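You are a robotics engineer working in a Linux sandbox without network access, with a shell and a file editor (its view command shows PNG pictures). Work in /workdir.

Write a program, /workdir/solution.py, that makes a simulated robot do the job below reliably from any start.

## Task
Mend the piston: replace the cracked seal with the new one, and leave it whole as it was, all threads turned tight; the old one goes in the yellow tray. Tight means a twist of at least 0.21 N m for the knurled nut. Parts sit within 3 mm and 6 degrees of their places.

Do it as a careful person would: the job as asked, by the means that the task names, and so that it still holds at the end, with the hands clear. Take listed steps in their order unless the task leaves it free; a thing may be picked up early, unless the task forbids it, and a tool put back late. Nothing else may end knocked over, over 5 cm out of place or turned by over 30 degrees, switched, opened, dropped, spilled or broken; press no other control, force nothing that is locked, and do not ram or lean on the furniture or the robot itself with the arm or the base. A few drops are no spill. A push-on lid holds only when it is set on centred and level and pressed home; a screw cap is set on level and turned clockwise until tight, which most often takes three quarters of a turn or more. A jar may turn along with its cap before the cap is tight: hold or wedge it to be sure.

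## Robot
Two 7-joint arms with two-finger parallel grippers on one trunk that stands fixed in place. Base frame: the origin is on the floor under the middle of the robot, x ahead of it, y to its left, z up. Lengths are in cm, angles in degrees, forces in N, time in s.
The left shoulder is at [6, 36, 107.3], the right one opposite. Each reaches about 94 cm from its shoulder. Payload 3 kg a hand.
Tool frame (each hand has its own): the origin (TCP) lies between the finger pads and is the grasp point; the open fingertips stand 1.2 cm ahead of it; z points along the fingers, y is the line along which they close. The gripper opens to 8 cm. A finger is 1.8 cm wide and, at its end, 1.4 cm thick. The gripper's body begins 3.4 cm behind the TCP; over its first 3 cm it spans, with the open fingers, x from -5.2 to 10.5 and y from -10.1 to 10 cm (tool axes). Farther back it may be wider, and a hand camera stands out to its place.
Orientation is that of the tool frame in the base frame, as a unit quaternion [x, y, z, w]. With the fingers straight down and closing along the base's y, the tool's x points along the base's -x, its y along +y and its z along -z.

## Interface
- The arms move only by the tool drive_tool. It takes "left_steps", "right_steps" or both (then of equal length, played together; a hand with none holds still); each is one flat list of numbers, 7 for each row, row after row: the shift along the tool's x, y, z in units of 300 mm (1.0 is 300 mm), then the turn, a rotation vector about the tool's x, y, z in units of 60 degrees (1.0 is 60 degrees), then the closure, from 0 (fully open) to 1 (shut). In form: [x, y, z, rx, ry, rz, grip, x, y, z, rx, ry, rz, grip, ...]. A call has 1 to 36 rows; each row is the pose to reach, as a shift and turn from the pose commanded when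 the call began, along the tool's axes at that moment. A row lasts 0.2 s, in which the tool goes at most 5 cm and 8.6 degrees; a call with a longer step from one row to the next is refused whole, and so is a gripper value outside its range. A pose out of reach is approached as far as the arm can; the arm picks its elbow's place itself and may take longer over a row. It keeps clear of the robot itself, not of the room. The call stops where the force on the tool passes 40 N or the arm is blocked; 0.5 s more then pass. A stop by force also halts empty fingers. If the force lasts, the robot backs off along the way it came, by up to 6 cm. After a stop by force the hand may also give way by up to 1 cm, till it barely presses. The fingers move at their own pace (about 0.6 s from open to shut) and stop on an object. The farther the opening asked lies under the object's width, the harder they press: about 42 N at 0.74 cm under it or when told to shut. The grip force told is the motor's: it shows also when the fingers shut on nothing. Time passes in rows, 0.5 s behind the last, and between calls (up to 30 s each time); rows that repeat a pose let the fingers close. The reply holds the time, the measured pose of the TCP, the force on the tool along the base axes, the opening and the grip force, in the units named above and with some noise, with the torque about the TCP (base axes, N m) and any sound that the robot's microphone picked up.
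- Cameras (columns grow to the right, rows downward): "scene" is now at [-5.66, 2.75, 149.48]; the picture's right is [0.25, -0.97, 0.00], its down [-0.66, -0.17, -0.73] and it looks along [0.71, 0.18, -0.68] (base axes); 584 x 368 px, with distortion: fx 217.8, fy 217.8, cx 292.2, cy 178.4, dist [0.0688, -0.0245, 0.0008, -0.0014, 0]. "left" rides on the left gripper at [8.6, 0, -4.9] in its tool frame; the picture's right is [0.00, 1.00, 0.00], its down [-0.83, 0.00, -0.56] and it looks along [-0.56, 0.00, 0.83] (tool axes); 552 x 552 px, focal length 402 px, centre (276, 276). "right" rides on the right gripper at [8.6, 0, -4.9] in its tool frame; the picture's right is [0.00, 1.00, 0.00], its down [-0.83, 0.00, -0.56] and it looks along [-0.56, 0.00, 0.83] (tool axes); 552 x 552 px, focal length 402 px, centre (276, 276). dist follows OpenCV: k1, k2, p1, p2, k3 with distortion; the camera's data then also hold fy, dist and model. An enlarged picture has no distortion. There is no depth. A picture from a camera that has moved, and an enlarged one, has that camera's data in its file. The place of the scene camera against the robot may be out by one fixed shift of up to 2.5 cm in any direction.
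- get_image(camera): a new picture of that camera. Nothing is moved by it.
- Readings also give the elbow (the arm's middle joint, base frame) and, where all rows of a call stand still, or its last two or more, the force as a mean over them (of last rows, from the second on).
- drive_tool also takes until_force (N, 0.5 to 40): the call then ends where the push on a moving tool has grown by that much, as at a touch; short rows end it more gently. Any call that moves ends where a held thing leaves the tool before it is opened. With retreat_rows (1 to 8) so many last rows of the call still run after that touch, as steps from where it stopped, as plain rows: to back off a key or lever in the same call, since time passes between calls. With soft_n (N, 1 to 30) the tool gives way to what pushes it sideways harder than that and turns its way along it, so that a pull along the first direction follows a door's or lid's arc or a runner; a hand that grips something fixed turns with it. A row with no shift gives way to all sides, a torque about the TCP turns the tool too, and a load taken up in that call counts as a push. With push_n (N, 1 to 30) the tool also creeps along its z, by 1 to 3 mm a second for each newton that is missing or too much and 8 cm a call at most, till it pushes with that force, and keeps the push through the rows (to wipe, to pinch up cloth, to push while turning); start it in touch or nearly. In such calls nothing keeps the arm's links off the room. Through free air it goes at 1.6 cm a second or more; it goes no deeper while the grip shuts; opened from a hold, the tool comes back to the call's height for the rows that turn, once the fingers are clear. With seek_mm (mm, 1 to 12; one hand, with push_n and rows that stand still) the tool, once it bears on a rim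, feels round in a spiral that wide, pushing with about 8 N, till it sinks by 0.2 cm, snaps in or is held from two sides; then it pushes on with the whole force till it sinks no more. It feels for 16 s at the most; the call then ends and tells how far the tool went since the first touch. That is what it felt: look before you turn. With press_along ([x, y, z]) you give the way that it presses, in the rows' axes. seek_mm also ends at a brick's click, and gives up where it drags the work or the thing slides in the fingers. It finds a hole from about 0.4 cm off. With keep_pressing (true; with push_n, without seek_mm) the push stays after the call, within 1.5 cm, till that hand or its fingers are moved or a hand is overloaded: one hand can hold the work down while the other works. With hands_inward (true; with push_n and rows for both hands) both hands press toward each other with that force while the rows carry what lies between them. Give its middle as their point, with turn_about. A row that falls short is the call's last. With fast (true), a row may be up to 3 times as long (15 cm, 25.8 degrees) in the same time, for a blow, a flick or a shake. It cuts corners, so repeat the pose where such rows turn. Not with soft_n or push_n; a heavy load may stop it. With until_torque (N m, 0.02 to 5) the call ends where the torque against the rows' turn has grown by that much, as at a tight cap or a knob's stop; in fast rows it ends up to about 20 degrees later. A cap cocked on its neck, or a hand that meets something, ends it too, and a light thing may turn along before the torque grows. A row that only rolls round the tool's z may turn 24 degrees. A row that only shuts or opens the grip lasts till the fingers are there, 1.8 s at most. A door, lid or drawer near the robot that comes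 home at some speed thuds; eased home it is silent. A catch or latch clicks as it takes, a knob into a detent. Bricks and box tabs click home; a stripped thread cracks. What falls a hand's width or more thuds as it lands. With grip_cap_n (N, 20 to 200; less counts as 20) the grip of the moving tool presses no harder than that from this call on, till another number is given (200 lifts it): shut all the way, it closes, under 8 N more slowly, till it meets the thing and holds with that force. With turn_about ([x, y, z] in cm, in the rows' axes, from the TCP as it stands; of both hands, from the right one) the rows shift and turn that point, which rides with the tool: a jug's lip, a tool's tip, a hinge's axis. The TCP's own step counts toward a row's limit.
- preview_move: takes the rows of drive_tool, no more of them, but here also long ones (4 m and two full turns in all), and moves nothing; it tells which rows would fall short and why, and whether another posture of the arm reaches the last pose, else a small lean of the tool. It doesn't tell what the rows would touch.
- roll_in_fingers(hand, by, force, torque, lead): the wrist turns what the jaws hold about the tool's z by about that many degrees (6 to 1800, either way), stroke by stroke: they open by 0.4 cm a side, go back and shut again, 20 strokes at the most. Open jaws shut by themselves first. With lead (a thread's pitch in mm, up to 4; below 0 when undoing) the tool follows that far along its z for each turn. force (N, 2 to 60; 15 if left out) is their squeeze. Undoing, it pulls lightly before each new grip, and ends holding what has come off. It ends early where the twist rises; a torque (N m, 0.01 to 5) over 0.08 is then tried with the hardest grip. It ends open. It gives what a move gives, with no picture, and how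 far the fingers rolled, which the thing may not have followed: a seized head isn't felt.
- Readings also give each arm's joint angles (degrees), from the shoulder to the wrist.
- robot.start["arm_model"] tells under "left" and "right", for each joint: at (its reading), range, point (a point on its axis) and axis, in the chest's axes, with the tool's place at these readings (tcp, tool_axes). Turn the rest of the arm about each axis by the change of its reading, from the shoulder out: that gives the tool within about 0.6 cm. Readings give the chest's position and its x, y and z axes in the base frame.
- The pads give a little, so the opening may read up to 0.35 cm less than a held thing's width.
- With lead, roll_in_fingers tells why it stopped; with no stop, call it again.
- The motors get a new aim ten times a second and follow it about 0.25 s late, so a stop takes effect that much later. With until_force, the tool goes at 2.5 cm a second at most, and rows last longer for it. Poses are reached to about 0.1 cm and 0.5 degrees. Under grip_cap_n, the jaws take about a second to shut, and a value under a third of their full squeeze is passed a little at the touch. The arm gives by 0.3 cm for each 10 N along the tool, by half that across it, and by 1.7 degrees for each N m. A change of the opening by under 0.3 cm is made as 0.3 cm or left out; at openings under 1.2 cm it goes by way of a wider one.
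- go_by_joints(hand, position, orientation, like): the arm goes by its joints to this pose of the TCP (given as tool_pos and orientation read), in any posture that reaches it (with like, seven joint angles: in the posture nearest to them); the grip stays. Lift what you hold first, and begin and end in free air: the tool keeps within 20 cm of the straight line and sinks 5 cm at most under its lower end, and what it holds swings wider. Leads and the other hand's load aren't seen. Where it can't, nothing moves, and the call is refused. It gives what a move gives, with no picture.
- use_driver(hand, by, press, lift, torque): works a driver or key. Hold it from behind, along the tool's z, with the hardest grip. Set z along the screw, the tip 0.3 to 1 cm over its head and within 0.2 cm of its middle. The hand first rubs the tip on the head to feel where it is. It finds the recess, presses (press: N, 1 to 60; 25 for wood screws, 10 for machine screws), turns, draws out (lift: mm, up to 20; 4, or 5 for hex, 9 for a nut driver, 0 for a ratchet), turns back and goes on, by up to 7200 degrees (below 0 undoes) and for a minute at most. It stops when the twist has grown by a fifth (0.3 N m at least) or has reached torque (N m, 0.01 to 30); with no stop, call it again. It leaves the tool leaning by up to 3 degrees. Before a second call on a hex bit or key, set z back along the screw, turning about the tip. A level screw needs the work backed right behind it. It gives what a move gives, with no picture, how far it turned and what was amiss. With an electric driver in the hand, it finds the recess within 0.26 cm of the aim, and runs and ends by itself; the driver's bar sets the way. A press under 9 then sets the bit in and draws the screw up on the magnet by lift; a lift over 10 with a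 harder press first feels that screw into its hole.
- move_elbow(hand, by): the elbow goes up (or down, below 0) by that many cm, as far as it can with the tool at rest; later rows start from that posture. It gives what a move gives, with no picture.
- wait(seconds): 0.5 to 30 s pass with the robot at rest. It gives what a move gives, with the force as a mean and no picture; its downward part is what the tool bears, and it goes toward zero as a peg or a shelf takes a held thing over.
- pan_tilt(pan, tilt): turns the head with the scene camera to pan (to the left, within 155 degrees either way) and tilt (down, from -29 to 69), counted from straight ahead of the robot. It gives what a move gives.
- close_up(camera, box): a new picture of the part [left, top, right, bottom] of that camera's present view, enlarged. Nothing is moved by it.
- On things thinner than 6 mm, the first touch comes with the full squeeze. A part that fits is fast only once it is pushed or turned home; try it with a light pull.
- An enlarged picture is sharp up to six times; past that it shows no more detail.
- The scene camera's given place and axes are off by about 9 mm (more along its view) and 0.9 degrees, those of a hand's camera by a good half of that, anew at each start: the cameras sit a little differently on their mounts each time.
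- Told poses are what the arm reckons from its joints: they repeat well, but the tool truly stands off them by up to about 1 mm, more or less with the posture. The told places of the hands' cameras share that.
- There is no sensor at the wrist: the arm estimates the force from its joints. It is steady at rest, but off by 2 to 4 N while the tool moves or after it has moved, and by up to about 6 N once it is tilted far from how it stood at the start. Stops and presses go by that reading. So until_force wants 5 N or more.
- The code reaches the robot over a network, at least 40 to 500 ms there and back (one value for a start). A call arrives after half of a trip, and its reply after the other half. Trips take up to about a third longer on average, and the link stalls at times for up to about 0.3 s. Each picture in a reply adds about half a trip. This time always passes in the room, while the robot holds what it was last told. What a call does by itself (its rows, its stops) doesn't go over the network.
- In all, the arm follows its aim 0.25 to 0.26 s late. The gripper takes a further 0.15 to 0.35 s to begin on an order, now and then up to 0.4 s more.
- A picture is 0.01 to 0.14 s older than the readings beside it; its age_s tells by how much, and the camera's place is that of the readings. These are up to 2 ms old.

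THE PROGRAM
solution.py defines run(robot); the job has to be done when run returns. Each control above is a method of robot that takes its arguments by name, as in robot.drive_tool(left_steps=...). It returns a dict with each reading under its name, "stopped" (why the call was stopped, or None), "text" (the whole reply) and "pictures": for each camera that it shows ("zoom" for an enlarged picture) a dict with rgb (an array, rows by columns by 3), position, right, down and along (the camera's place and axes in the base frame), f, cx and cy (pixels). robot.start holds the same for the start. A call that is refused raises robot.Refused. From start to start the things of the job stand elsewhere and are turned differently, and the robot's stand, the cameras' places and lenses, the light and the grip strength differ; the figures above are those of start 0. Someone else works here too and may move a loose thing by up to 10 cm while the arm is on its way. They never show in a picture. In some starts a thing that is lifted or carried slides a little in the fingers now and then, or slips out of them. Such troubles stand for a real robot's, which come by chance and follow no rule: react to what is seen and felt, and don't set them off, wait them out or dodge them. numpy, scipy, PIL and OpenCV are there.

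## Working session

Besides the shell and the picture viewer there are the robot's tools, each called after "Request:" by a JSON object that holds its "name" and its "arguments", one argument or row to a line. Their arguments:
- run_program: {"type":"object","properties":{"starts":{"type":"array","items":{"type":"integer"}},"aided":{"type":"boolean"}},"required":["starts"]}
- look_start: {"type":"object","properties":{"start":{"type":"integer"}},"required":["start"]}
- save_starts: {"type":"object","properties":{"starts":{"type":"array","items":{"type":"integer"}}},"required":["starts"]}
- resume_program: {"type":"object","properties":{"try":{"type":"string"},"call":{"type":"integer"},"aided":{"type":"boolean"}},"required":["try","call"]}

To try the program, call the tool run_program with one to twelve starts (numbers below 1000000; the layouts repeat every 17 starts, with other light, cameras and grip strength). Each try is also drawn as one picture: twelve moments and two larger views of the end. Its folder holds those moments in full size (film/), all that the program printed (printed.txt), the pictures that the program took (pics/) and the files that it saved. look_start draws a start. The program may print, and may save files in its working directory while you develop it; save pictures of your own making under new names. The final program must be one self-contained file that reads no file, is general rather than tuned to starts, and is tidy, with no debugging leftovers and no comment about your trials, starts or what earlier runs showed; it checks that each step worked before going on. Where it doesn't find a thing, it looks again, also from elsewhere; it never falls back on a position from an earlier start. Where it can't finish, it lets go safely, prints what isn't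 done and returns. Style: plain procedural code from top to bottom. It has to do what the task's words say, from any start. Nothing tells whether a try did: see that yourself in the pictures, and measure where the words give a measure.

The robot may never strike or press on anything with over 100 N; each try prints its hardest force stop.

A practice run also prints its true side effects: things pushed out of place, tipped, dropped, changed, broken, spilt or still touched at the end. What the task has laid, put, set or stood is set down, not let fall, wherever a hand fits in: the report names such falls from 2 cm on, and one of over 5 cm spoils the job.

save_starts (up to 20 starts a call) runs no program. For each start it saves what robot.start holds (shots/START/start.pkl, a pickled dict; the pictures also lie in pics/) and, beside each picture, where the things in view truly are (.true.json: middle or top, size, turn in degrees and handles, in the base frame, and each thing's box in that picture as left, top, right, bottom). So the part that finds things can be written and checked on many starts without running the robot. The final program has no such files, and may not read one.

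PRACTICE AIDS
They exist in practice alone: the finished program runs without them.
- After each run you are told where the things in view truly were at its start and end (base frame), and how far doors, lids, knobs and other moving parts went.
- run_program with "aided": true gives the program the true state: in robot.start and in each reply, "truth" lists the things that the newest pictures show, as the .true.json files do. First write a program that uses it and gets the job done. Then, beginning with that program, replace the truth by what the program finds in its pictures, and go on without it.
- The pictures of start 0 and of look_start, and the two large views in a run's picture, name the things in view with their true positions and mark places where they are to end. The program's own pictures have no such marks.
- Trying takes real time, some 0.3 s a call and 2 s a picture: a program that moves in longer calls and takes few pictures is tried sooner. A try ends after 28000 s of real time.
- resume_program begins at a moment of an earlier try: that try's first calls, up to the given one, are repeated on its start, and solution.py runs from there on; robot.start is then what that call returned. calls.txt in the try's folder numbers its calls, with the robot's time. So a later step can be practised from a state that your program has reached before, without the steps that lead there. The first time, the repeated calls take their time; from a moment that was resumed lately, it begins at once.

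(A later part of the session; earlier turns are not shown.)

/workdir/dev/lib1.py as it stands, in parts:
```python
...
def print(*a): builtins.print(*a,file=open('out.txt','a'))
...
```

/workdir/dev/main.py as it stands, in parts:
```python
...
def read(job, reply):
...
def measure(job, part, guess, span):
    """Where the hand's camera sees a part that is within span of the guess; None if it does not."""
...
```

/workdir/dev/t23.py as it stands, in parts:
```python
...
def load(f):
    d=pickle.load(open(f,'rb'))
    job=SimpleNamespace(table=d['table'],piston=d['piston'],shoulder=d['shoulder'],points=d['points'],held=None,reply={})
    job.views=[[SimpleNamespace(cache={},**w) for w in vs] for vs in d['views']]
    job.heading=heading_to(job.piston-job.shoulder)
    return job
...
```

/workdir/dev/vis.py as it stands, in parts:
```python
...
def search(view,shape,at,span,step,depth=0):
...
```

```bash
cd /workdir && sed -n 850,1250p dev/main.py; cat dev/build.py dev/drops.py dev/restore.py; cat /tmp/exp.py
```

```text
        rise(job)
        if holds(job, part):
            job.held = part
            return True
    let_go(job, part.opening)
    job.views = []
    return False


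def let_go(job, opening):
    set_jaws(job, opening)
    job.held = None
    rise(job)


def set_down(job, part, place, axes, opening):
    """Lower the held part onto the surface at place. Gives whether the hand is rid of it."""
    left = lower(job, place - part.grasp * axes[:, 2], axes, beyond=0.5)
    dbg(job, "set down", part.name, job.tcp, left, dbg_news(job))  #DBG
    if left > 1.5 and holds(job, part):
        rise(job)
        return False
    let_go(job, opening)
    return True


def set_aside(job, part):
    """Put the held part on a free spot of the table. Gives whether it is then seen there."""
    for _ in range(5):
        spot, axes = free_spot(job, part)
        hover(job, spot, axes)
        if not holds(job, part):
            let_go(job, part.opening)
            job.views = []
            return False
        job.points = np.vstack([job.points, spot + circle(part.width / 2, 1.2, 16)])
        free = bare_radius(picture(job), spot) > part.width / 2 + 1.5
        dbg(job, "free", free)  #DBG
        if free and set_down(job, part, spot, axes, part.opening):
            found = measure(job, part, spot, 1.5)
            if found:
                job.left_at[part.name] = at_height(found.base, job.table)
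            else:
                job.views = []
            return found is not None
    raise Unfinished("the %s could not be set down" % part.name)


def on_piston(job, part):
    """Where a part is seen on the piston, seated or not; None if two views do not show it."""
    swing = np.clip(swing_of(job, job.axes), -60, 60)
    for turn in (0, -np.copysign(50, swing)):
        hover(job, job.piston, tool_axes(job.heading + swing + turn))
        found = measure(job, part, job.piston + (part.seat + 0.5) * UP, 1.2)
        if (found and level_distance(found.base, job.piston) < 1.3
                and found.base[2] > job.piston[2] + part.seat - 0.3):
            return found
    return None


def seated(job, part, found, tolerance=0.15):
    return (found is not None and level_distance(found.base, job.piston) < 0.2 and found.degrees < 4
            and abs(found.base[2] - job.piston[2] - part.seat) < tolerance)


def grip_on_piston(job, part, base, depth=0.0):
    """Take hold of a part on the piston, depth lower than usual. Gives whether it is held."""
    tcp, axes = base + (part.grasp - depth) * UP, job.axes
    job.opening = part.opening
    settle(job, at_height(tcp, job.piston[2] + PISTON_TOP + 1.5), axes)
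    if lower(job, tcp, axes) < 0.3 and grip(job, part):
        job.held, job.grasp = part, job.axes.T @ (base - job.tcp)
        return True
    let_go(job, part.opening)
    return False


def draw_off(job, part):
    """Lift the held part straight off the stud. Gives whether it is still held."""
    for _ in range(4):
        if not move(job, job.piston + HOVER * UP, step=0.5, until_force=20):
            break
    dbg(job, "drawn off", part.name, job.tcp, job.reply[job.hand + "_gripper_width"], job.reply[job.hand + "_finger_force"], dbg_news(job))  #DBG
    if job.tcp[2] > job.piston[2] + HOVER - 0.5 and holds(job, part):
        return True
    let_go(job, part.opening)
    job.views = []
    return False


def unscrew_nut(job, base):
    """Turn the nut until a light pull lifts it. The hand ends holding it."""
    start, height = tool_axes(job.heading - SWING), base[2] + NUT.grasp
    job.opening = NUT.opening
    hover(job, job.piston, start)
    for stroke in range(30):
        settle(job, at_height(job.piston, height), start, tolerance=0.12)
        if not grip(job, NUT):
            break
        roll(job, -2 * SWING)
        height = min(height + PITCH * 2 * SWING / 360, job.piston[2] + STUD_TOP + NUT.grasp - 0.5)
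        dbg(job, "unscrew", stroke, job.tcp, job.reply[job.hand + "_elbow"], job.reply[job.hand + "_joint angles"][6], dbg_news(job))  #DBG
        if (height > job.piston[2] + NUT.seat + NUT.grasp + 0.5
                and not move(job, job.tcp + 0.5 * UP, step=0.25, until_force=7)):
            job.held, job.grasp = NUT, np.array([0, 0, NUT.grasp])
            return True
        set_jaws(job, NUT.opening)
        roll(job, 2 * SWING)
    let_go(job, NUT.opening)
    return False


def lift_off(job, part, base):
    """Take a part that is on the piston and lift it clear. Gives whether it is held."""
    gripped = unscrew_nut(job, base) if part is NUT else grip_on_piston(job, part, base)
    return gripped and draw_off(job, part)


def take_off(job, part):
    """Take the nut or the disc off the piston and set it aside."""
    for _ in range(4):
        found = on_piston(job, part)
        if found is None or (lift_off(job, part, found.base) and set_aside(job, part)):
            return
    raise Unfinished("the %s would not come off" % part.name)


def tray_approach(job, tray):
    """Where in the tray to set the old seal down, in its middle if there is room, and the tool axes."""
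    rim = lattice((7.5, 7.5, 0), (0.3, 0.3, 1)).reshape(-1, 3) + tray.floor
    rim = rim[np.abs(over_tray(tray, rim) + 0.15) < 0.15] + (TRAY_RIM - TRAY_FLOOR) * UP
    others = job.points[(over_tray(tray, job.points) > 1) | (job.points[:, 2] > job.table + 3.2)]
    plans = []
    for shift in (0, 2.2, -2.2):
        place = tray.floor + shift * along(tray.heading)
        plan = plan_approach(job, place + OLD_SEAL.grasp * UP, OLD_SEAL.width,
                             np.vstack([others, rim]))
        dbg(job, "tray plan", place, tray.heading, "room", plan.room, None if plan.axes is None else (round(swing_of(job, plan.axes)), round(np.degrees(np.arccos(min(1, -plan.axes[2, 2]))))))  #DBG
        plans.append((plan.room, place, plan.axes))
        if plan.room > 0.3:
            break
    room, place, axes = max(plans, key=lambda plan: plan[0])
    if room < -1.0:
        raise Unfinished("the tray is out of reach")
    return place, axes


def lay_in_tray(job, tray):
    """Carry the held old seal to the tray and set it down. Gives whether it is then seen there."""
    for _ in range(6):
        place, axes = tray_approach(job, tray)
        hover(job, place, axes)
        if not holds(job, OLD_SEAL):
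            let_go(job, OLD_SEAL.opening)
            return False
        seen = find_tray(job, [picture(job)], place)
        dbg(job, "tray seen", seen.floor, seen.heading, seen.score, dbg_news(job))  #DBG
        shift = seen.floor - tray.floor
        turn = abs((seen.heading - tray.heading + 90) % 180 - 90)
        if seen.score < 0.4:
            job.views = []
            tray = locate_tray(job)
        elif np.linalg.norm(shift) > 0.8 or turn > 12:
            job.points = job.points[(over_tray(tray, job.points) > 1)
                                    | (job.points[:, 2] > job.table + 3.2)]
            tray = seen
        elif set_down(job, OLD_SEAL, place + shift, axes, OLD_SEAL.width + 0.6):
            view = picture(job)
            base, score = search_level([view], OLD_SEAL.rings, seen.floor, 4)
            seen = find_tray(job, [view], place)
            dbg(job, "in tray", seen.floor, seen.score, base, score, over_tray(seen, base), dbg_news(job))  #DBG
            return seen.score > 0.4 and score > 0.3 and over_tray(seen, base) < -2.0
    raise Unfinished("the old seal could not be set down in the tray")


def discard_old_seal(job):
    for _ in range(5):
        tray = locate_tray(job)
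        found = on_piston(job, OLD_SEAL)
        if found:
            hover(job, job.piston, tool_axes(heading_to(-tray_approach(job, tray)[1][:, 0])))
            held = grip_on_piston(job, OLD_SEAL, found.base, depth=0.6) and draw_off(job, OLD_SEAL)
        else:
            held = pick_up(job, OLD_SEAL)
        if held and lay_in_tray(job, tray):
            return
        job.views = []
    raise Unfinished("the old seal did not get into the tray")


def centre_held(job, part, height):
    """Level the held part and bring its base onto the piston's axis at a height over its base."""
    found = measure(job, part, job.tcp + job.axes @ job.grasp, 0.8)
    if found is None:
        return None
    job.grasp = job.axes.T @ (found.base - job.tcp)
    axes = found.lean.T @ job.axes if 1.0 < found.degrees < 20 else job.axes
    settle(job, job.piston + height * UP - axes @ job.grasp, axes)
    return axes


def slide_on(job, part):
    """Bring the held part down the stud as far as it goes without turning. Gives whether it did."""
    hover(job, job.piston, job.axes)
    if not holds(job, part):
        return False
    if part.soft:
        # The seal is squeezed oval until it is around the stud, so it is measured there.
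        entry, goal, axes = SPIGOT_TOP, part.seat, job.axes
        settle(job, at_height(job.piston - axes @ job.grasp, job.tcp[2]), axes)
        if lower(job, job.piston + (entry + 1.0) * UP - axes @ job.grasp, axes) > 0.4:
            return False
    else:
        entry, goal = STUD_TOP, STUD_TOP - 0.6 if part is NUT else part.seat
    axes = centre_held(job, part, entry + 0.5)
    if axes is None:
        return False
    tcp = job.piston + goal * UP - axes @ job.grasp
    left = lower(job, tcp, axes, beyond=0.3)
    dbg(job, "slid", part.name, job.tcp, left, dbg_news(job))  #DBG
    if left > 0.3 and holds(job, part):
        drive(job, [(np.zeros(3), np.zeros(3))] * 3, push_n=10, seek_mm=4,
              press_along=(-UP @ job.axes).tolist())
        dbg(job, "sought", part.name, job.tcp, job.tcp[2] - tcp[2], dbg_news(job))  #DBG
        left = lower(job, at_height(job.tcp, tcp[2]), axes, beyond=0.3)
        dbg(job, "slid", part.name, job.tcp, left, dbg_news(job))  #DBG
        found = measure(job, part, job.tcp + job.axes @ job.grasp, 0.8)
        if found:
            job.grasp = job.axes.T @ (found.base - job.tcp)
            left = found.base[2] - job.piston[2] - goal
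    return left < 0.3 and holds(job, part)


def twist(job, clockwise):
    """Roll the hand a little, and give the torque against it once it is at rest."""
    roll(job, clockwise)
    return job.reply[job.hand + "_wrist_torque"][2]


def tighten_nut(job):
    """Twist the nut in small steps with the full grip. Gives whether it was felt to be tight."""
    idle = np.mean([twist(job, 3) for _ in range(5)])
    set_jaws(job, NUT.squeeze)
    felt, best = [0.0] * 3, 0.0
    while len(felt) < 45 and best < FINGER_TIGHT:
        felt.append(twist(job, 2) - idle)
        best = max(best, np.mean(felt[-4:]))
    dbg(job, "tighten", round(best, 2), idle, np.array(felt[3:]), dbg_news(job))  #DBG
    return best > TIGHT_ENOUGH


def screw_on_nut(job):
    """Run the nut down with a light grip, then tighten it. Gives whether it is tight."""
    start = tool_axes(job.heading + SWING)
    base, heights = job.tcp + job.axes @ job.grasp, [np.inf, np.inf]
    set_jaws(job, NUT.width - 0.3)
    if job.axes[2, 2] < -0.998:
        roll(job, swing_of(job, job.axes) + SWING + 1, until_torque=0.25)
    for stroke in range(30):
        set_jaws(job, NUT.opening)
        job.held = None
        if job.axes[2, 2] < -0.998:
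            roll(job, swing_of(job, job.axes) - SWING - 1)
        settle(job, at_height(job.piston, base[2] + NUT.grasp), start, tolerance=0.12)
        found = measure(job, NUT, base, 0.5)
        if found is None or level_distance(found.base, job.piston) > 0.4:
            return False
        base = found.base
        heights.append(base[2])
        if seated(job, NUT, found, tolerance=0.25) and heights[-3] - heights[-1] < 0.04:
            roll(job, 40)
            settle(job, at_height(job.piston, job.tcp[2]), job.axes, tolerance=0.1)
            if tighten_nut(job):
                return True
            heights = [np.inf, np.inf]
        else:
            set_jaws(job, NUT.width - 0.3)
            roll(job, 2 * SWING, until_torque=0.25)
            dbg(job, "screw", stroke, base[2] - job.piston[2] - NUT.seat, swing_of(job, job.axes), job.reply[job.hand + "_finger_force"], dbg_news(job))  #DBG
    return False


def put_on(job, part):
    """Fetch a part and seat it on the piston; the nut is also turned tight."""
    found = None
    for _ in range(6):
        if not (lift_off(job, part, found.base) if found else pick_up(job, part)):
            found = found and on_piston(job, part)
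            continue
        fast = part is not NUT
        if slide_on(job, part):
            fast = fast or screw_on_nut(job)
            let_go(job, part.opening)
        elif holds(job, part):
            rise(job)
            set_aside(job, part)
        else:
            let_go(job, part.opening)
            job.views = []
        found = on_piston(job, part)
        if fast and seated(job, part, found):
            return
    raise Unfinished("the %s could not be seated" % part.name)


def withdraw(job):
    """Set down whatever is still held and take the hand away from the work."""
    if job.piston is None:
        return
    if job.held:
        try:
            rise(job)
            set_aside(job, job.held)
        except Unfinished:
            lower(job, at_height(job.tcp, job.table + FINGERTIP), job.axes)
    let_go(job, max(job.opening, 5.6))
    travel(job, job.tcp + 14 * UP - 12 * along(job.heading), tool_axes(job.heading))


def run(robot):
    job = SimpleNamespace(robot=robot, reply=robot.start, opening=8.0, heading=0.0, piston=None,
                          mount=np.zeros(6), held=None, views=[], left_at={}, mistaken=[])
    steps = [("find the piston", sight_piston), ("measure the piston", calibrate),
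             ("map the table", lambda job: survey(job, job.piston)),
             ("take off the nut", lambda job: take_off(job, NUT)),
             ("take off the crown disc", lambda job: take_off(job, DISC)),
             ("lay the old seal in the tray", discard_old_seal),
             ("fit the new seal", lambda job: put_on(job, NEW_SEAL)),
             ("refit the crown disc", lambda job: put_on(job, DISC)),
             ("refit and tighten the nut", lambda job: put_on(job, NUT))]
    try:
        while steps:
            dbg(job, "==", steps[0][0])  #DBG
            steps[0][1](job)
            steps.pop(0)
        print("Done: the piston has its new seal and is tight; the old seal is in the tray.")
    except (Unfinished, robot.Refused) as trouble:
        print("Stopped: %s. Not done: %s." % (trouble, "; ".join(name for name, _ in steps)))
    try:
        withdraw(job)
    except (Unfinished, robot.Refused) as trouble:
        print("The hand could not be taken clear: %s." % trouble)
    dbg(job, "END", dbg_news(job))  #DBG
import sys
s=open('/workdir/dev/main.py').read()
if len(sys.argv)>1 and sys.argv[1]=='clean': s=''.join(l for l in s.splitlines(True) if not l.rstrip().endswith('#DBG'))
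open('/workdir/solution.py','w').write(s)

# ---- practice only: open the jaws on purpose in some carrying moves
_drive = drive
_rng = np.random.default_rng()
_count = {}
P_DROP, MAX_DROPS = 0.22, {"nut": 3, "crown disc": 2, "old seal": 1, "new seal": 1}
def drive(job, rows, **options):
    part = job.held
    far = np.linalg.norm(rows[-1][0]) > 1.5
    high = part and max(job.tcp[2], job.tcp[2] + (job.axes @ rows[-1][0])[2]) > job.piston[2] + 5.5
    if high and far and "push_n" not in options and _count.get(part.name, 0) < MAX_DROPS[part.name] and _rng.random() < P_DROP:
        z = [job.tcp[2] + (job.axes @ r[0])[2] for r in rows]
        ks = [k for k in range(len(rows)) if z[k] > job.piston[2] + 3.5]
        k = max(0, int(_rng.choice(ks)) - 1)
        _count[part.name] = _count.get(part.name, 0) + 1
        rows = rows[:k + 4]
        steps = [float(v) for i, (shift, turn) in enumerate(rows) for v in (*np.divide(shift, 30), *np.divide(turn, 60), 1 - (job.opening if i < k else part.opening + 0.5) / 8)]
        read(job, job.robot.drive_tool(**{job.hand + "_steps": steps}))
        _drive(job, [(np.zeros(3), np.zeros(3))] * 8)
        dbg_truth(job, job.robot.get_image(camera=job.hand))
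        key = {"nut": "knu", "crown disc": "bra", "old seal": "cra", "new seal": "new"}[part.name]
        t = job.T.get(key)
        dbg(job, "DROP", part.name, "from", job.tcp - job.piston, "to", np.array(t[0]) - at_height(job.piston, job.table), t[1], "tilt", t[2])
        return "stopped: the held thing left the tool"
    return _drive(job, rows, **options)
import sys,re
# restore.py RUN exp.py : solution.py = main + job rebuilt from that run's log + experiment
run,exp=sys.argv[1:3]
log=open('/workdir/runs/%s/out.txt'%run).read().split('\n')
g=re.findall(r'\[(.*?)\]',[l for l in log if ' mount [' in l][-1])
white=re.findall(r'\[(.*?)\]',[l for l in log if ' sight [' in l][-1])[-1]
hand={'l':'left','r':'right'}[open('/workdir/runs/%s/trace.txt'%run).read().strip().split('\n')[-1].split()[1]]
f=lambda s:[float(x) for x in s.split()]
head='''
def restore(robot):
    job = new_job(robot)
    job.hand=%r; job.shoulder=np.array([6,36 if job.hand=="left" else -36,107.3]); job.piston=np.array(%r); job.table=job.piston[2]-PISTON_OVER_TABLE
    job.heading=heading_to(job.piston-job.shoulder); job.white=np.array(%r,np.float32); job.mount=np.r_[%r,np.radians(%r)]
    read(job, robot.wait(seconds=0.5)); job.opening=5.6; job.points=np.zeros((0,3)); job.frame=picture(job); job.frame_pose=(job.tcp,job.axes)
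    fix_frame(job)
    return job
'''%(hand,f(g[0]),f(white),f(g[1]),f(g[2]))
compat='''
def new_job(robot):
    return SimpleNamespace(robot=robot, reply=robot.start, opening=8.0, heading=0.0, piston=None, mount=np.zeros(6), held=None, views=[], fresh=False, left_at={}, mistaken=[])
def fix_frame(job):
    view=job.frame; view.eye, view.axes = (view.eye - job.tcp) @ job.axes, view.axes @ job.axes
'''
open('/workdir/solution.py','w').write(open('/workdir/dev/main.py').read()+compat+head+open(exp).read())
def run(robot):
    job=restore(robot); set_jaws(job,3.0)
    for tilt,h,spot in ((30,45,(66,34)),(40,45,(66,34)),(50,45,(66,34)),(-50,135,(66,32)),(-60,135,(66,32)),(-70,135,(66,32))):
        h-=0
        spot=np.array([*spot,job.table]); ax=tool_axes(h,tilt)
        travel(job,at_height(job.tcp,job.table+15)); travel(job,spot+15*UP,ax)
        t=np.radians(abs(tilt)); box=(10.6 if tilt>0 else 5.2)*np.sin(t)-3.4*np.cos(t)
        travel(job,spot+(box+0.7)*UP,ax); f0=np.array(job.reply["left_ft_force"])
        s=move(job,spot+1.0*UP,ax,0.15,until_force=6)
        print(tilt,"box %.2f"%box,"touch %.2f"%(job.tcp[2]-job.table),job.tcp,"tilt %.1f"%np.degrees(np.arccos(-job.axes[2,2])),np.array(job.reply["left_ft_force"])-f0,job.reply["left_wrist_torque"],job.reply["left_joint angles"],(s or "")[:50])
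```

Request:
{"name": "resume_program", "arguments": {
  "try": "022_start117",
  "call": 119,
  "aided": true
}}

```text
start 117: the program crashed; ended at 227 s after 24 calls; force stops 0; side effects: none; picture: runs/023_start117/film.png
truly, at the start (base frame, cm): new seal middle [67.9, 20.1, 74.5], turned 132.0 degrees; brass crown disc middle [75.3, 23.7, 83.1], turned -45.0 degrees; knurled nut middle [75.3, 23.7, 84.4], turned -45.0 degrees; cracked seal middle [75.3, 23.7, 82.1], turned -45.0 degrees; tray top [84.0, 6.3, 74.4], turned -59.0 degrees; brass pommel middle [50.1, 31.7, 74.9], turned -45.0 degrees; walnut tamper grip middle [53.0, 37.5, 75.8], turned -45.0 degrees; blue levelling collar middle [59.3, 42.3, 74.5], turned -45.0 degrees; tamping disc middle [65.2, 48.6, 77.7], turned -45.0 degrees; red towel middle [37.5, 63.4, 76.2], its own corners [[34.0, 59.0, 74.3], [45.9, 56.8, 75.3], [45.7, 62.0, 74.3], [27.9, 70.1, 74.3]], 22% lying open
truly, at the end (base frame, cm): new seal middle [67.9, 20.1, 74.5], turned 132.0 degrees; brass crown disc middle [75.3, 23.7, 83.1], turned -45.0 degrees; knurled nut middle [73.1, 15.3, 74.8], turned 119.0 degrees; cracked seal middle [75.3, 23.7, 82.1], turned -45.0 degrees; tray top [84.0, 6.3, 74.4], turned -59.0 degrees; blue levelling collar middle [59.3, 42.3, 74.5], turned -45.0 degrees; walnut tamper grip middle [53.0, 37.5, 75.8], turned -45.0 degrees; brass pommel middle [50.1, 31.7, 74.9], turned -45.0 degrees; tamping disc middle [65.2, 48.6, 77.7], turned -45.0 degrees; door middle [47.5, -54.6, 99.9], turned to 0.0 degrees (shut 0.0, open 100.0); yellow tray middle [84.0, 6.3, 75.1], turned -59.0 degrees; leaflet middle [100.0, 39.2, 87.3], turned -34.0 degrees; red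 towel middle [37.5, 63.4, 76.2], its own corners [[34.0, 59.0, 74.3], [45.9, 56.8, 75.3], [45.7, 62.0, 74.3], [27.9, 70.1, 74.3]], 22% lying open
truly, parts that move: door turns from 0 (shut) to 100 (open) degrees: 0 at the start, 0 to 0 on the way, 0 at the end
30 box 2.36 touch 1.49 [66.02 34.04 75.47] tilt 29.8 [-0.1 -0.2 -1.5] [-0.11, -0.04, 0.38] [40.6, 47.2, -36.4, 123.3, -17.4, 0.8, 79.7] stopped in row 14 (left hand): the force on the to
40 box 4.21 touch 2.27 [66.06 33.95 76.25] tilt 39.8 [-0.9  0.8 -1. ] [-0.29, 0.03, 0.08] [54.7, 55.8, -49.1, 125.0, -20.0, -3.8, 92.1] stopped in row 20 (left hand): the force on the to
50 box 5.93 touch 4.16 [65.99 33.94 78.14] tilt 50.1 [-0.9 -2.6  0.1] [-0.26, 0.05, 0.22] [67.2, 65.9, -58.4, 127.4, -15.5, -5.7, 98.1] stopped in row 19 (left hand): the force on the to
-50 box 1.80 touch 1.52 [66.01 32.04 75.5 ] tilt 49.9 [-0.7 -1.6  0.7] [-0.03, -0.29, 0.53] [-55.1, 72.4, 42.8, 103.5, -120.9, -11.0, -144.5] stopped in row 11 (left hand): the force on the to
Traceback (most recent call last):
  File "solution.py", line 1213, in run
    travel(job,spot+(box+0.7)*UP,ax); f0=np.array(job.reply["left_ft_force"])
    ~~~~~~^^^^^^^^^^^^^^^^^^^^^^^^^^
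  File "solution.py", line 500, in travel
    raise Unfinished("the arm was stopped on its way: " + stopped)
<run_path>.Unfinished: the arm was stopped on its way: stopped in row 4 (left hand): the arm was blocked (forearm on something outside); the commanded pose is now the measured one
```

```bash
cd /workdir && cp dev/main.py dev/main_022.py && python dev/build.py clean && ls runs | tail -40 | tr '\n' ' '; echo; ls runs/022_start125 | head -80 | tr '\n' ' '; echo; ls runs/022_start125/pics | head -30 | tr '\n' ' '; echo; head -12 runs/022_start125/calls.txt | cut -c1-200; grep -n " fit " runs/022_start125/out.txt | cut -c1-220 | head -40; cat dev/t23.py; du -sh runs; df -h /workdir | tail -1
```

```text
015_start14 015_start15 015_start16 015_start20 015_start34 015_start35 015_start53 015_start6 015_start71 015_start89 016_start53 017_start53 018_start53 019_start105 019_start106 019_start107 019_start108 019_start109 019_start110 019_start111 019_start112 019_start113 019_start114 019_start115 019_start116 020_start105 021_start53 022_start117 022_start118 022_start119 022_start120 022_start121 022_start122 022_start123 022_start124 022_start125 022_start126 022_start127 022_start128 023_start117 
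calls.txt film film.png fit001.jpg fit002.jpg fit003.jpg fit004.jpg fit005.jpg fit006.jpg fit007.jpg fit008.jpg fit009.jpg fit010.jpg fit011.jpg fit012.jpg fit013.jpg fit014.jpg fit015.jpg fit016.jpg fit017.jpg fit018.jpg fit019.jpg fit020.jpg fit021.jpg fit022.jpg fit023.jpg fit024.jpg fit025.jpg fit026.jpg fit027.jpg fit028.jpg fit029.jpg fit030.jpg fit031.jpg fit032.jpg fit033.jpg fit034.jpg fit035.jpg fit036.jpg fit037.jpg fit038.jpg fit039.jpg fit040.jpg fit041.jpg fit042.jpg fit043.jpg fit044.jpg fit045.jpg fit046.jpg fit047.jpg fit048.jpg fit049.jpg fit050.jpg fit051.jpg fit052.jpg fit053.jpg fit054.jpg fit055.jpg fit056.jpg fit057.jpg fit058.jpg fit059.jpg fit060.jpg fit061.jpg fit062.jpg fit063.jpg fit064.jpg fit065.jpg fit066.jpg fit067.jpg fit068.jpg fit069.jpg fit070.jpg fit071.jpg fit072.jpg fit073.jpg out.txt pics printed.txt solution.py 
000_left.json 000_left.png 000_right.json 000_right.png 000_scene.json 000_scene.png 001_scene.json 001_scene.png 002_zoom.json 002_zoom.png 003_zoom.json 003_zoom.png 006_left.json 006_left.png 007_zoom.json 007_zoom.png 011_zoom.json 011_zoom.png 014_zoom.json 014_zoom.png 016_zoom.json 016_zoom.png 018_zoom.json 018_zoom.png 021_zoom.json 021_zoom.png 024_zoom.json 024_zoom.png 026_zoom.json 026_zoom.png 
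1 0.1 s get_image
2 0.2 s close_up
3 0.5 s close_up
4 3.3 s drive_tool
5 5.0 s drive_tool
6 5.0 s get_image
7 5.3 s close_up
8 7.2 s drive_tool
9 8.8 s drive_tool
10 8.9 s close_up
11 11.0 s drive_tool
12 11.1 s close_up
23:  53.8   fit 10 nut [75.3  23.72 83.61] off [-0.03  0.04 -0.55] lean 0.254 q 0.691 
57: 175.3   fit 11 nut [64.82 22.12 74.23] off [-0.01 -0.05  0.17] lean 1.766 q 0.615 
59: 177.2   fit 12 crown disc [75.29 23.67 82.69] off [-0.04 -0.01 -0.47] lean 0.275 q 0.745 
66: 203.8   fit 13 crown disc [58.9  22.15 74.28] off [ 0.07 -0.02  0.23] lean 0.34 q 0.749 
69: 206.2   fit 14 old seal [75.37 23.68 81.72] off [ 0.04  0.   -0.44] lean 0.126 q 0.524 
77: 242.4   fit 15 old seal [75.31 23.66 81.7 ] off [-0.02 -0.02 -0.46] lean 0.131 q 0.565 
87: 268.1 == fit the new seal
90: 276.0   fit 16 new seal [67.46 13.95 74.24] off [-0.12  0.02  0.19] lean 0.135 q 0.608 
91: 282.4   fit 17 new seal [67.42 13.92 74.05] off [-0.05 -0.03 -0.2 ] lean 0.182 q 0.609 
97: 303.0   fit 18 new seal [75.51 23.73 81.92] off [ 0.18  0.05 -0.24] lean 1.825 q 0.0 {'new': ([59.5, 15.8, 74.5], 6.0, 0)}
98: 306.4   fit 19 new seal [75.42 23.61 82.09] off [ 0.09 -0.06 -0.07] lean 2.999 q 0.0 
103: 327.5   fit 20 new seal [59.54 15.86 74.26] off [-0.04 -0.07  0.2 ] lean 0.174 q 0.587 
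104: 333.8   fit 21 new seal [59.5  15.83 74.03] off [-0.04 -0.02 -0.23] lean 0.081 q 0.598 
106: 349.6   fit 22 new seal [75.3  23.72 83.6 ] off [ 0.    0.05 -0.07] lean 0.31 q 0.397 {'new': ([75.3, 23.6, 84.1], 6.0, 0)}
109: 359.8   fit 23 new seal [75.33 23.68 81.69] off [ 0.    0.01 -0.46] lean 0.401 q 0.561 
112: 364.2   fit 24 crown disc [58.91 22.18 74.26] off [0.01 0.02 0.2 ] lean 0.31 q 0.688 
113: 370.4   fit 25 crown disc [58.87 22.19 74.04] off [-0.04  0.02 -0.22] lean 0.231 q 0.74 
115: 382.5   fit 26 crown disc [75.36 23.72 86.76] off [-0.02  0.05 -0.11] lean 0.264 q 0.704 {'bra': ([75.4, 23.7, 87.3], -47.0, 0)}
117: 391.1   fit 27 crown disc [75.3  23.67 82.64] off [-0.03 -0.01 -0.51] lean 0.225 q 0.721 
120: 394.4   fit 28 nut [64.79 22.18 74.21] off [-0.04  0.06  0.15] lean 1.627 q 0.571 
121: 400.7   fit 29 nut [64.77 22.12 74.02] off [-0.02 -0.06 -0.18] lean 0.464 q 0.703 
123: 411.2   fit 30 nut [75.63 23.68 86.47] off [ 0.29 -0.05 -0.19] lean 2.071 q 0.339 {'knu': ([75.3, 23.7, 87.4], -91.0, 0)}
130: 420.7   fit 31 nut [75.44 23.67 84.27] off [-0.12 -0.03  0.06] lean 1.805 q 0.386 
131: 428.5   fit 32 nut [75.34 23.64 84.27] off [-0.11 -0.02  0.  ] lean 1.434 q 0.399 {'knu': ([75.3, 23.7, 85.1], 147.0, 0)}
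133: 436.6   fit 33 nut [75.36 23.65 84.17] off [ 0.02  0.01 -0.1 ] lean 1.34 q 0.371 
135: 448.0   fit 34 nut [75.34 23.65 84.11] off [-0.02  0.   -0.06] lean 1.452 q 0.414 
137: 458.6   fit 35 nut [75.35 23.66 84.03] off [ 0.01  0.01 -0.08] lean 1.276 q 0.416 
139: 467.1   fit 36 nut [75.38 23.76 83.94] off [ 0.02  0.1  -0.09] lean 1.451 q 0.375 
141: 476.2   fit 37 nut [75.3  23.9  83.81] off [-0.08  0.14 -0.13] lean 2.26 q 0.31 
142: 481.3   fit 38 nut [75.31 23.65 83.96] off [-0.02 -0.02 -0.19] lean 0.213 q 0.674 
159: 541.8   fit 39 nut [75.36 23.73 86.64] off [ 0.03  0.05 -0.14] lean 0.641 q 0.388 {'knu': ([75.3, 23.7, 87.5], -18.0, 1)}
161: 556.1   fit 40 nut [75.35 23.67 84.24] off [ 0.02  0.   -0.04] lean 1.515 q 0.398 {'knu': ([75.3, 23.7, 85.1], 140.0, 0)}
163: 565.2   fit 41 nut [75.33 23.65 84.15] off [-0.01 -0.01 -0.1 ] lean 1.188 q 0.403 
165: 574.1   fit 42 nut [75.29 23.99 83.94] off [-0.04  0.33 -0.2 ] lean 1.936 q 0.324 
166: 579.2   fit 43 nut [75.33 23.65 84.14] off [ 0.   -0.03 -0.02] lean 0.25 q 0.692 
176: 613.4   fit 44 nut [75.35 23.97 86.57] off [ 0.08  0.29 -0.15] lean 1.835 q 0.341 {'knu': ([75.3, 23.8, 87.5], -18.0, 0)}
184: 626.6   fit 45 nut [75.38 23.83 84.22] off [-0.01 -0.02 -0.01] lean 1.85 q 0.353 
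185: 635.6   fit 46 nut [75.38 23.68 84.23] off [-0.   -0.15  0.01] lean 1.436 q 0.346 {'knu': ([75.3, 23.7, 85.1], 140.0, 0)}
187: 644.1   fit 47 nut [75.33 23.67 84.18] off [-0.05 -0.01 -0.05] lean 1.312 q 0.367 
189: 654.8   fit 48 nut [75.36 23.68 84.08] off [ 0.03  0.01 -0.1 ] lean 1.35 q 0.403 
import sys, pickle, glob, time
sys.path.insert(0,'dev')
import main
from main import *
np.set_printoptions(precision=2,suppress=True)
def load(f):
    d=pickle.load(open(f,'rb'))
    job=SimpleNamespace(table=d['table'],piston=d['piston'],shoulder=d['shoulder'],points=d['points'],held=None,reply={})
    job.views=[[SimpleNamespace(cache={},**w) for w in vs] for vs in d['views']]
    job.heading=heading_to(job.piston-job.shoulder)
    return job
def top(job):
    g=lattice((26,26,0),(0.1,0.1,1))[::-1,::-1,0]+at_height(job.piston,job.table)
    ims=[sample(vs[0].rgb,project(vs[0],g)) for vs in job.views]
    im=np.where(ims[0].sum(2,keepdims=True)>0,ims[0],ims[1])
    return np.ascontiguousarray(im[:,:,::-1])
def px(job,p): return (int(260-(p[1]-job.piston[1])*10),int(260-(p[0]-job.piston[0])*10))
if __name__=='__main__':
  ims=[]
  for f in sys.argv[1:]:
    job=load('runs/%s/survey1.pkl'%f); im=top(job); t=time.time()
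    for p in job.points: cv2.circle(im,px(job,p),1,(255,0,0),-1)
    spots=lattice((21,21,0),(1.5,1.5,1)).reshape(-1,3)+at_height(job.piston,job.table)
    for s in spots:
        r=min(max(bare_radius(v,s) for vs in job.views for v in vs),np.partition(level_distance(job.points,s),2)[2])
        if r>3.0:
            axes,room=plan_approach(job,s+1.4*UP,5.4,job.points,tilts=[0])
            cv2.circle(im,px(job,s),3 if r<3.6 else 5 if r<4.2 else 7,(0,200,0) if room>1 else (0,200,255) if room>0.4 else (0,0,255),-1)
    cv2.putText(im,f,(5,20),0,0.6,(0,255,255),2); ims.append(im); print(f,time.time()-t)
  while len(ims)%3: ims.append(ims[0]*0)
  cv2.imwrite('/tmp/m.png',np.vstack([np.hstack(ims[i:i+3]) for i in range(0,len(ims),3)]))
3.0G	runs
/dev/vda        252G  4.6G   77G   6% /
```

```bash
cd /workdir && python -c "
import pickle,glob
f=sorted(glob.glob('shots/*/start.pkl'))[0]
s=pickle.load(open(f,'rb'))
print(s['arm_model']['left']['range'], s['arm_model']['right']['range'])
"; f=$(ls runs/022_start125/pics/*zoom*.json | tail -1); cat $f | head -60 | tr -d ' \n'; ls runs/022_start125/pics | tail -8
```

```text
[[-164.0, 164.0], [-99.0, 99.0], [-164.0, 164.0], [6.0, 174.0], [-164.0, 164.0], [-33.0, 179.0], [-209.0, 119.0]] [[-164.0, 164.0], [-99.0, 99.0], [-164.0, 164.0], [6.0, 174.0], [-164.0, 164.0], [-33.0, 179.0], [-209.0, 119.0]]
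{"position":[69.77,17.1,93.13],"right":[-0.7608,0.649,0.0005],"down":[0.5369,0.6289,0.5623],"along":[0.3646,0.428,-0.8269],"f":913.5,"cx":279.4,"cy":93.1,"age_s":0.093}734_zoom.json
734_zoom.png
762_zoom.json
762_zoom.png
771_zoom.json
771_zoom.png
776_zoom.json
776_zoom.png
```

```bash
cd /workdir && cat > dev/ds.py <<'EOF'
# dataset of all measure() pictures of some runs
import re, glob, json, os, sys, pickle
import numpy as np
items=[]
for run in sorted(glob.glob('runs/015_*')+glob.glob('runs/019_*')+glob.glob('runs/022_*')):
    log=open(run+'/out.txt').read().split('\n')
    f=lambda s:np.array([float(x) for x in s.split()])
    try:
        g=re.findall(r'\[(.*?)\]',[l for l in log if ' mount [' in l][-1])
    except IndexError: continue
    white=f(re.findall(r'\[(.*?)\]',[l for l in log if ' sight [' in l][-1])[-1])
    fits=[l for l in log if re.search(r'  fit \d+ ',l)]
    z=sorted(glob.glob(run+'/pics/*_zoom.json'),key=lambda p:int(os.path.basename(p).split('_')[0]))
    if len(z)-len(fits)<11: print('count?',run,len(z),len(fits)); continue
    for l,p in zip(fits,z[len(z)-len(fits):]):
        m=re.search(r'fit (\d+) (.*?) \[(.*?)\] off \[(.*?)\] lean (\S+) q (\S+)',l)
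        base=f(m[3]); off=f(m[4])
        items.append(dict(run=run[5:],n=int(m[1]),part=m[2],base=base,guess=base-off,lean=float(m[5]),q=float(m[6]),pic=p[:-5],piston=f(g[0]),mount=np.r_[f(g[1]),np.radians(f(g[2]))],white=white.astype(np.float32)))
pickle.dump(items,open('dev/ds.pkl','wb'))
print(len(items))
import collections
for part in ('nut','crown disc','old seal','new seal'):
    q=np.array([i['q'] for i in items if i['part']==part]); print(part,len(q),np.histogram(q,np.arange(0,1.01,0.1))[0])
EOF
python dev/ds.py
```

```text
990
nut 582 [  1  10   9  26  30  44 193 269   0   0]
crown disc 231 [ 1  1 15 37 15  4 70 88  0  0]
old seal 40 [ 0  0  1  5  2 32  0  0  0  0]
new seal 137 [  8   0   0   1   2 101  25   0   0   0]
```

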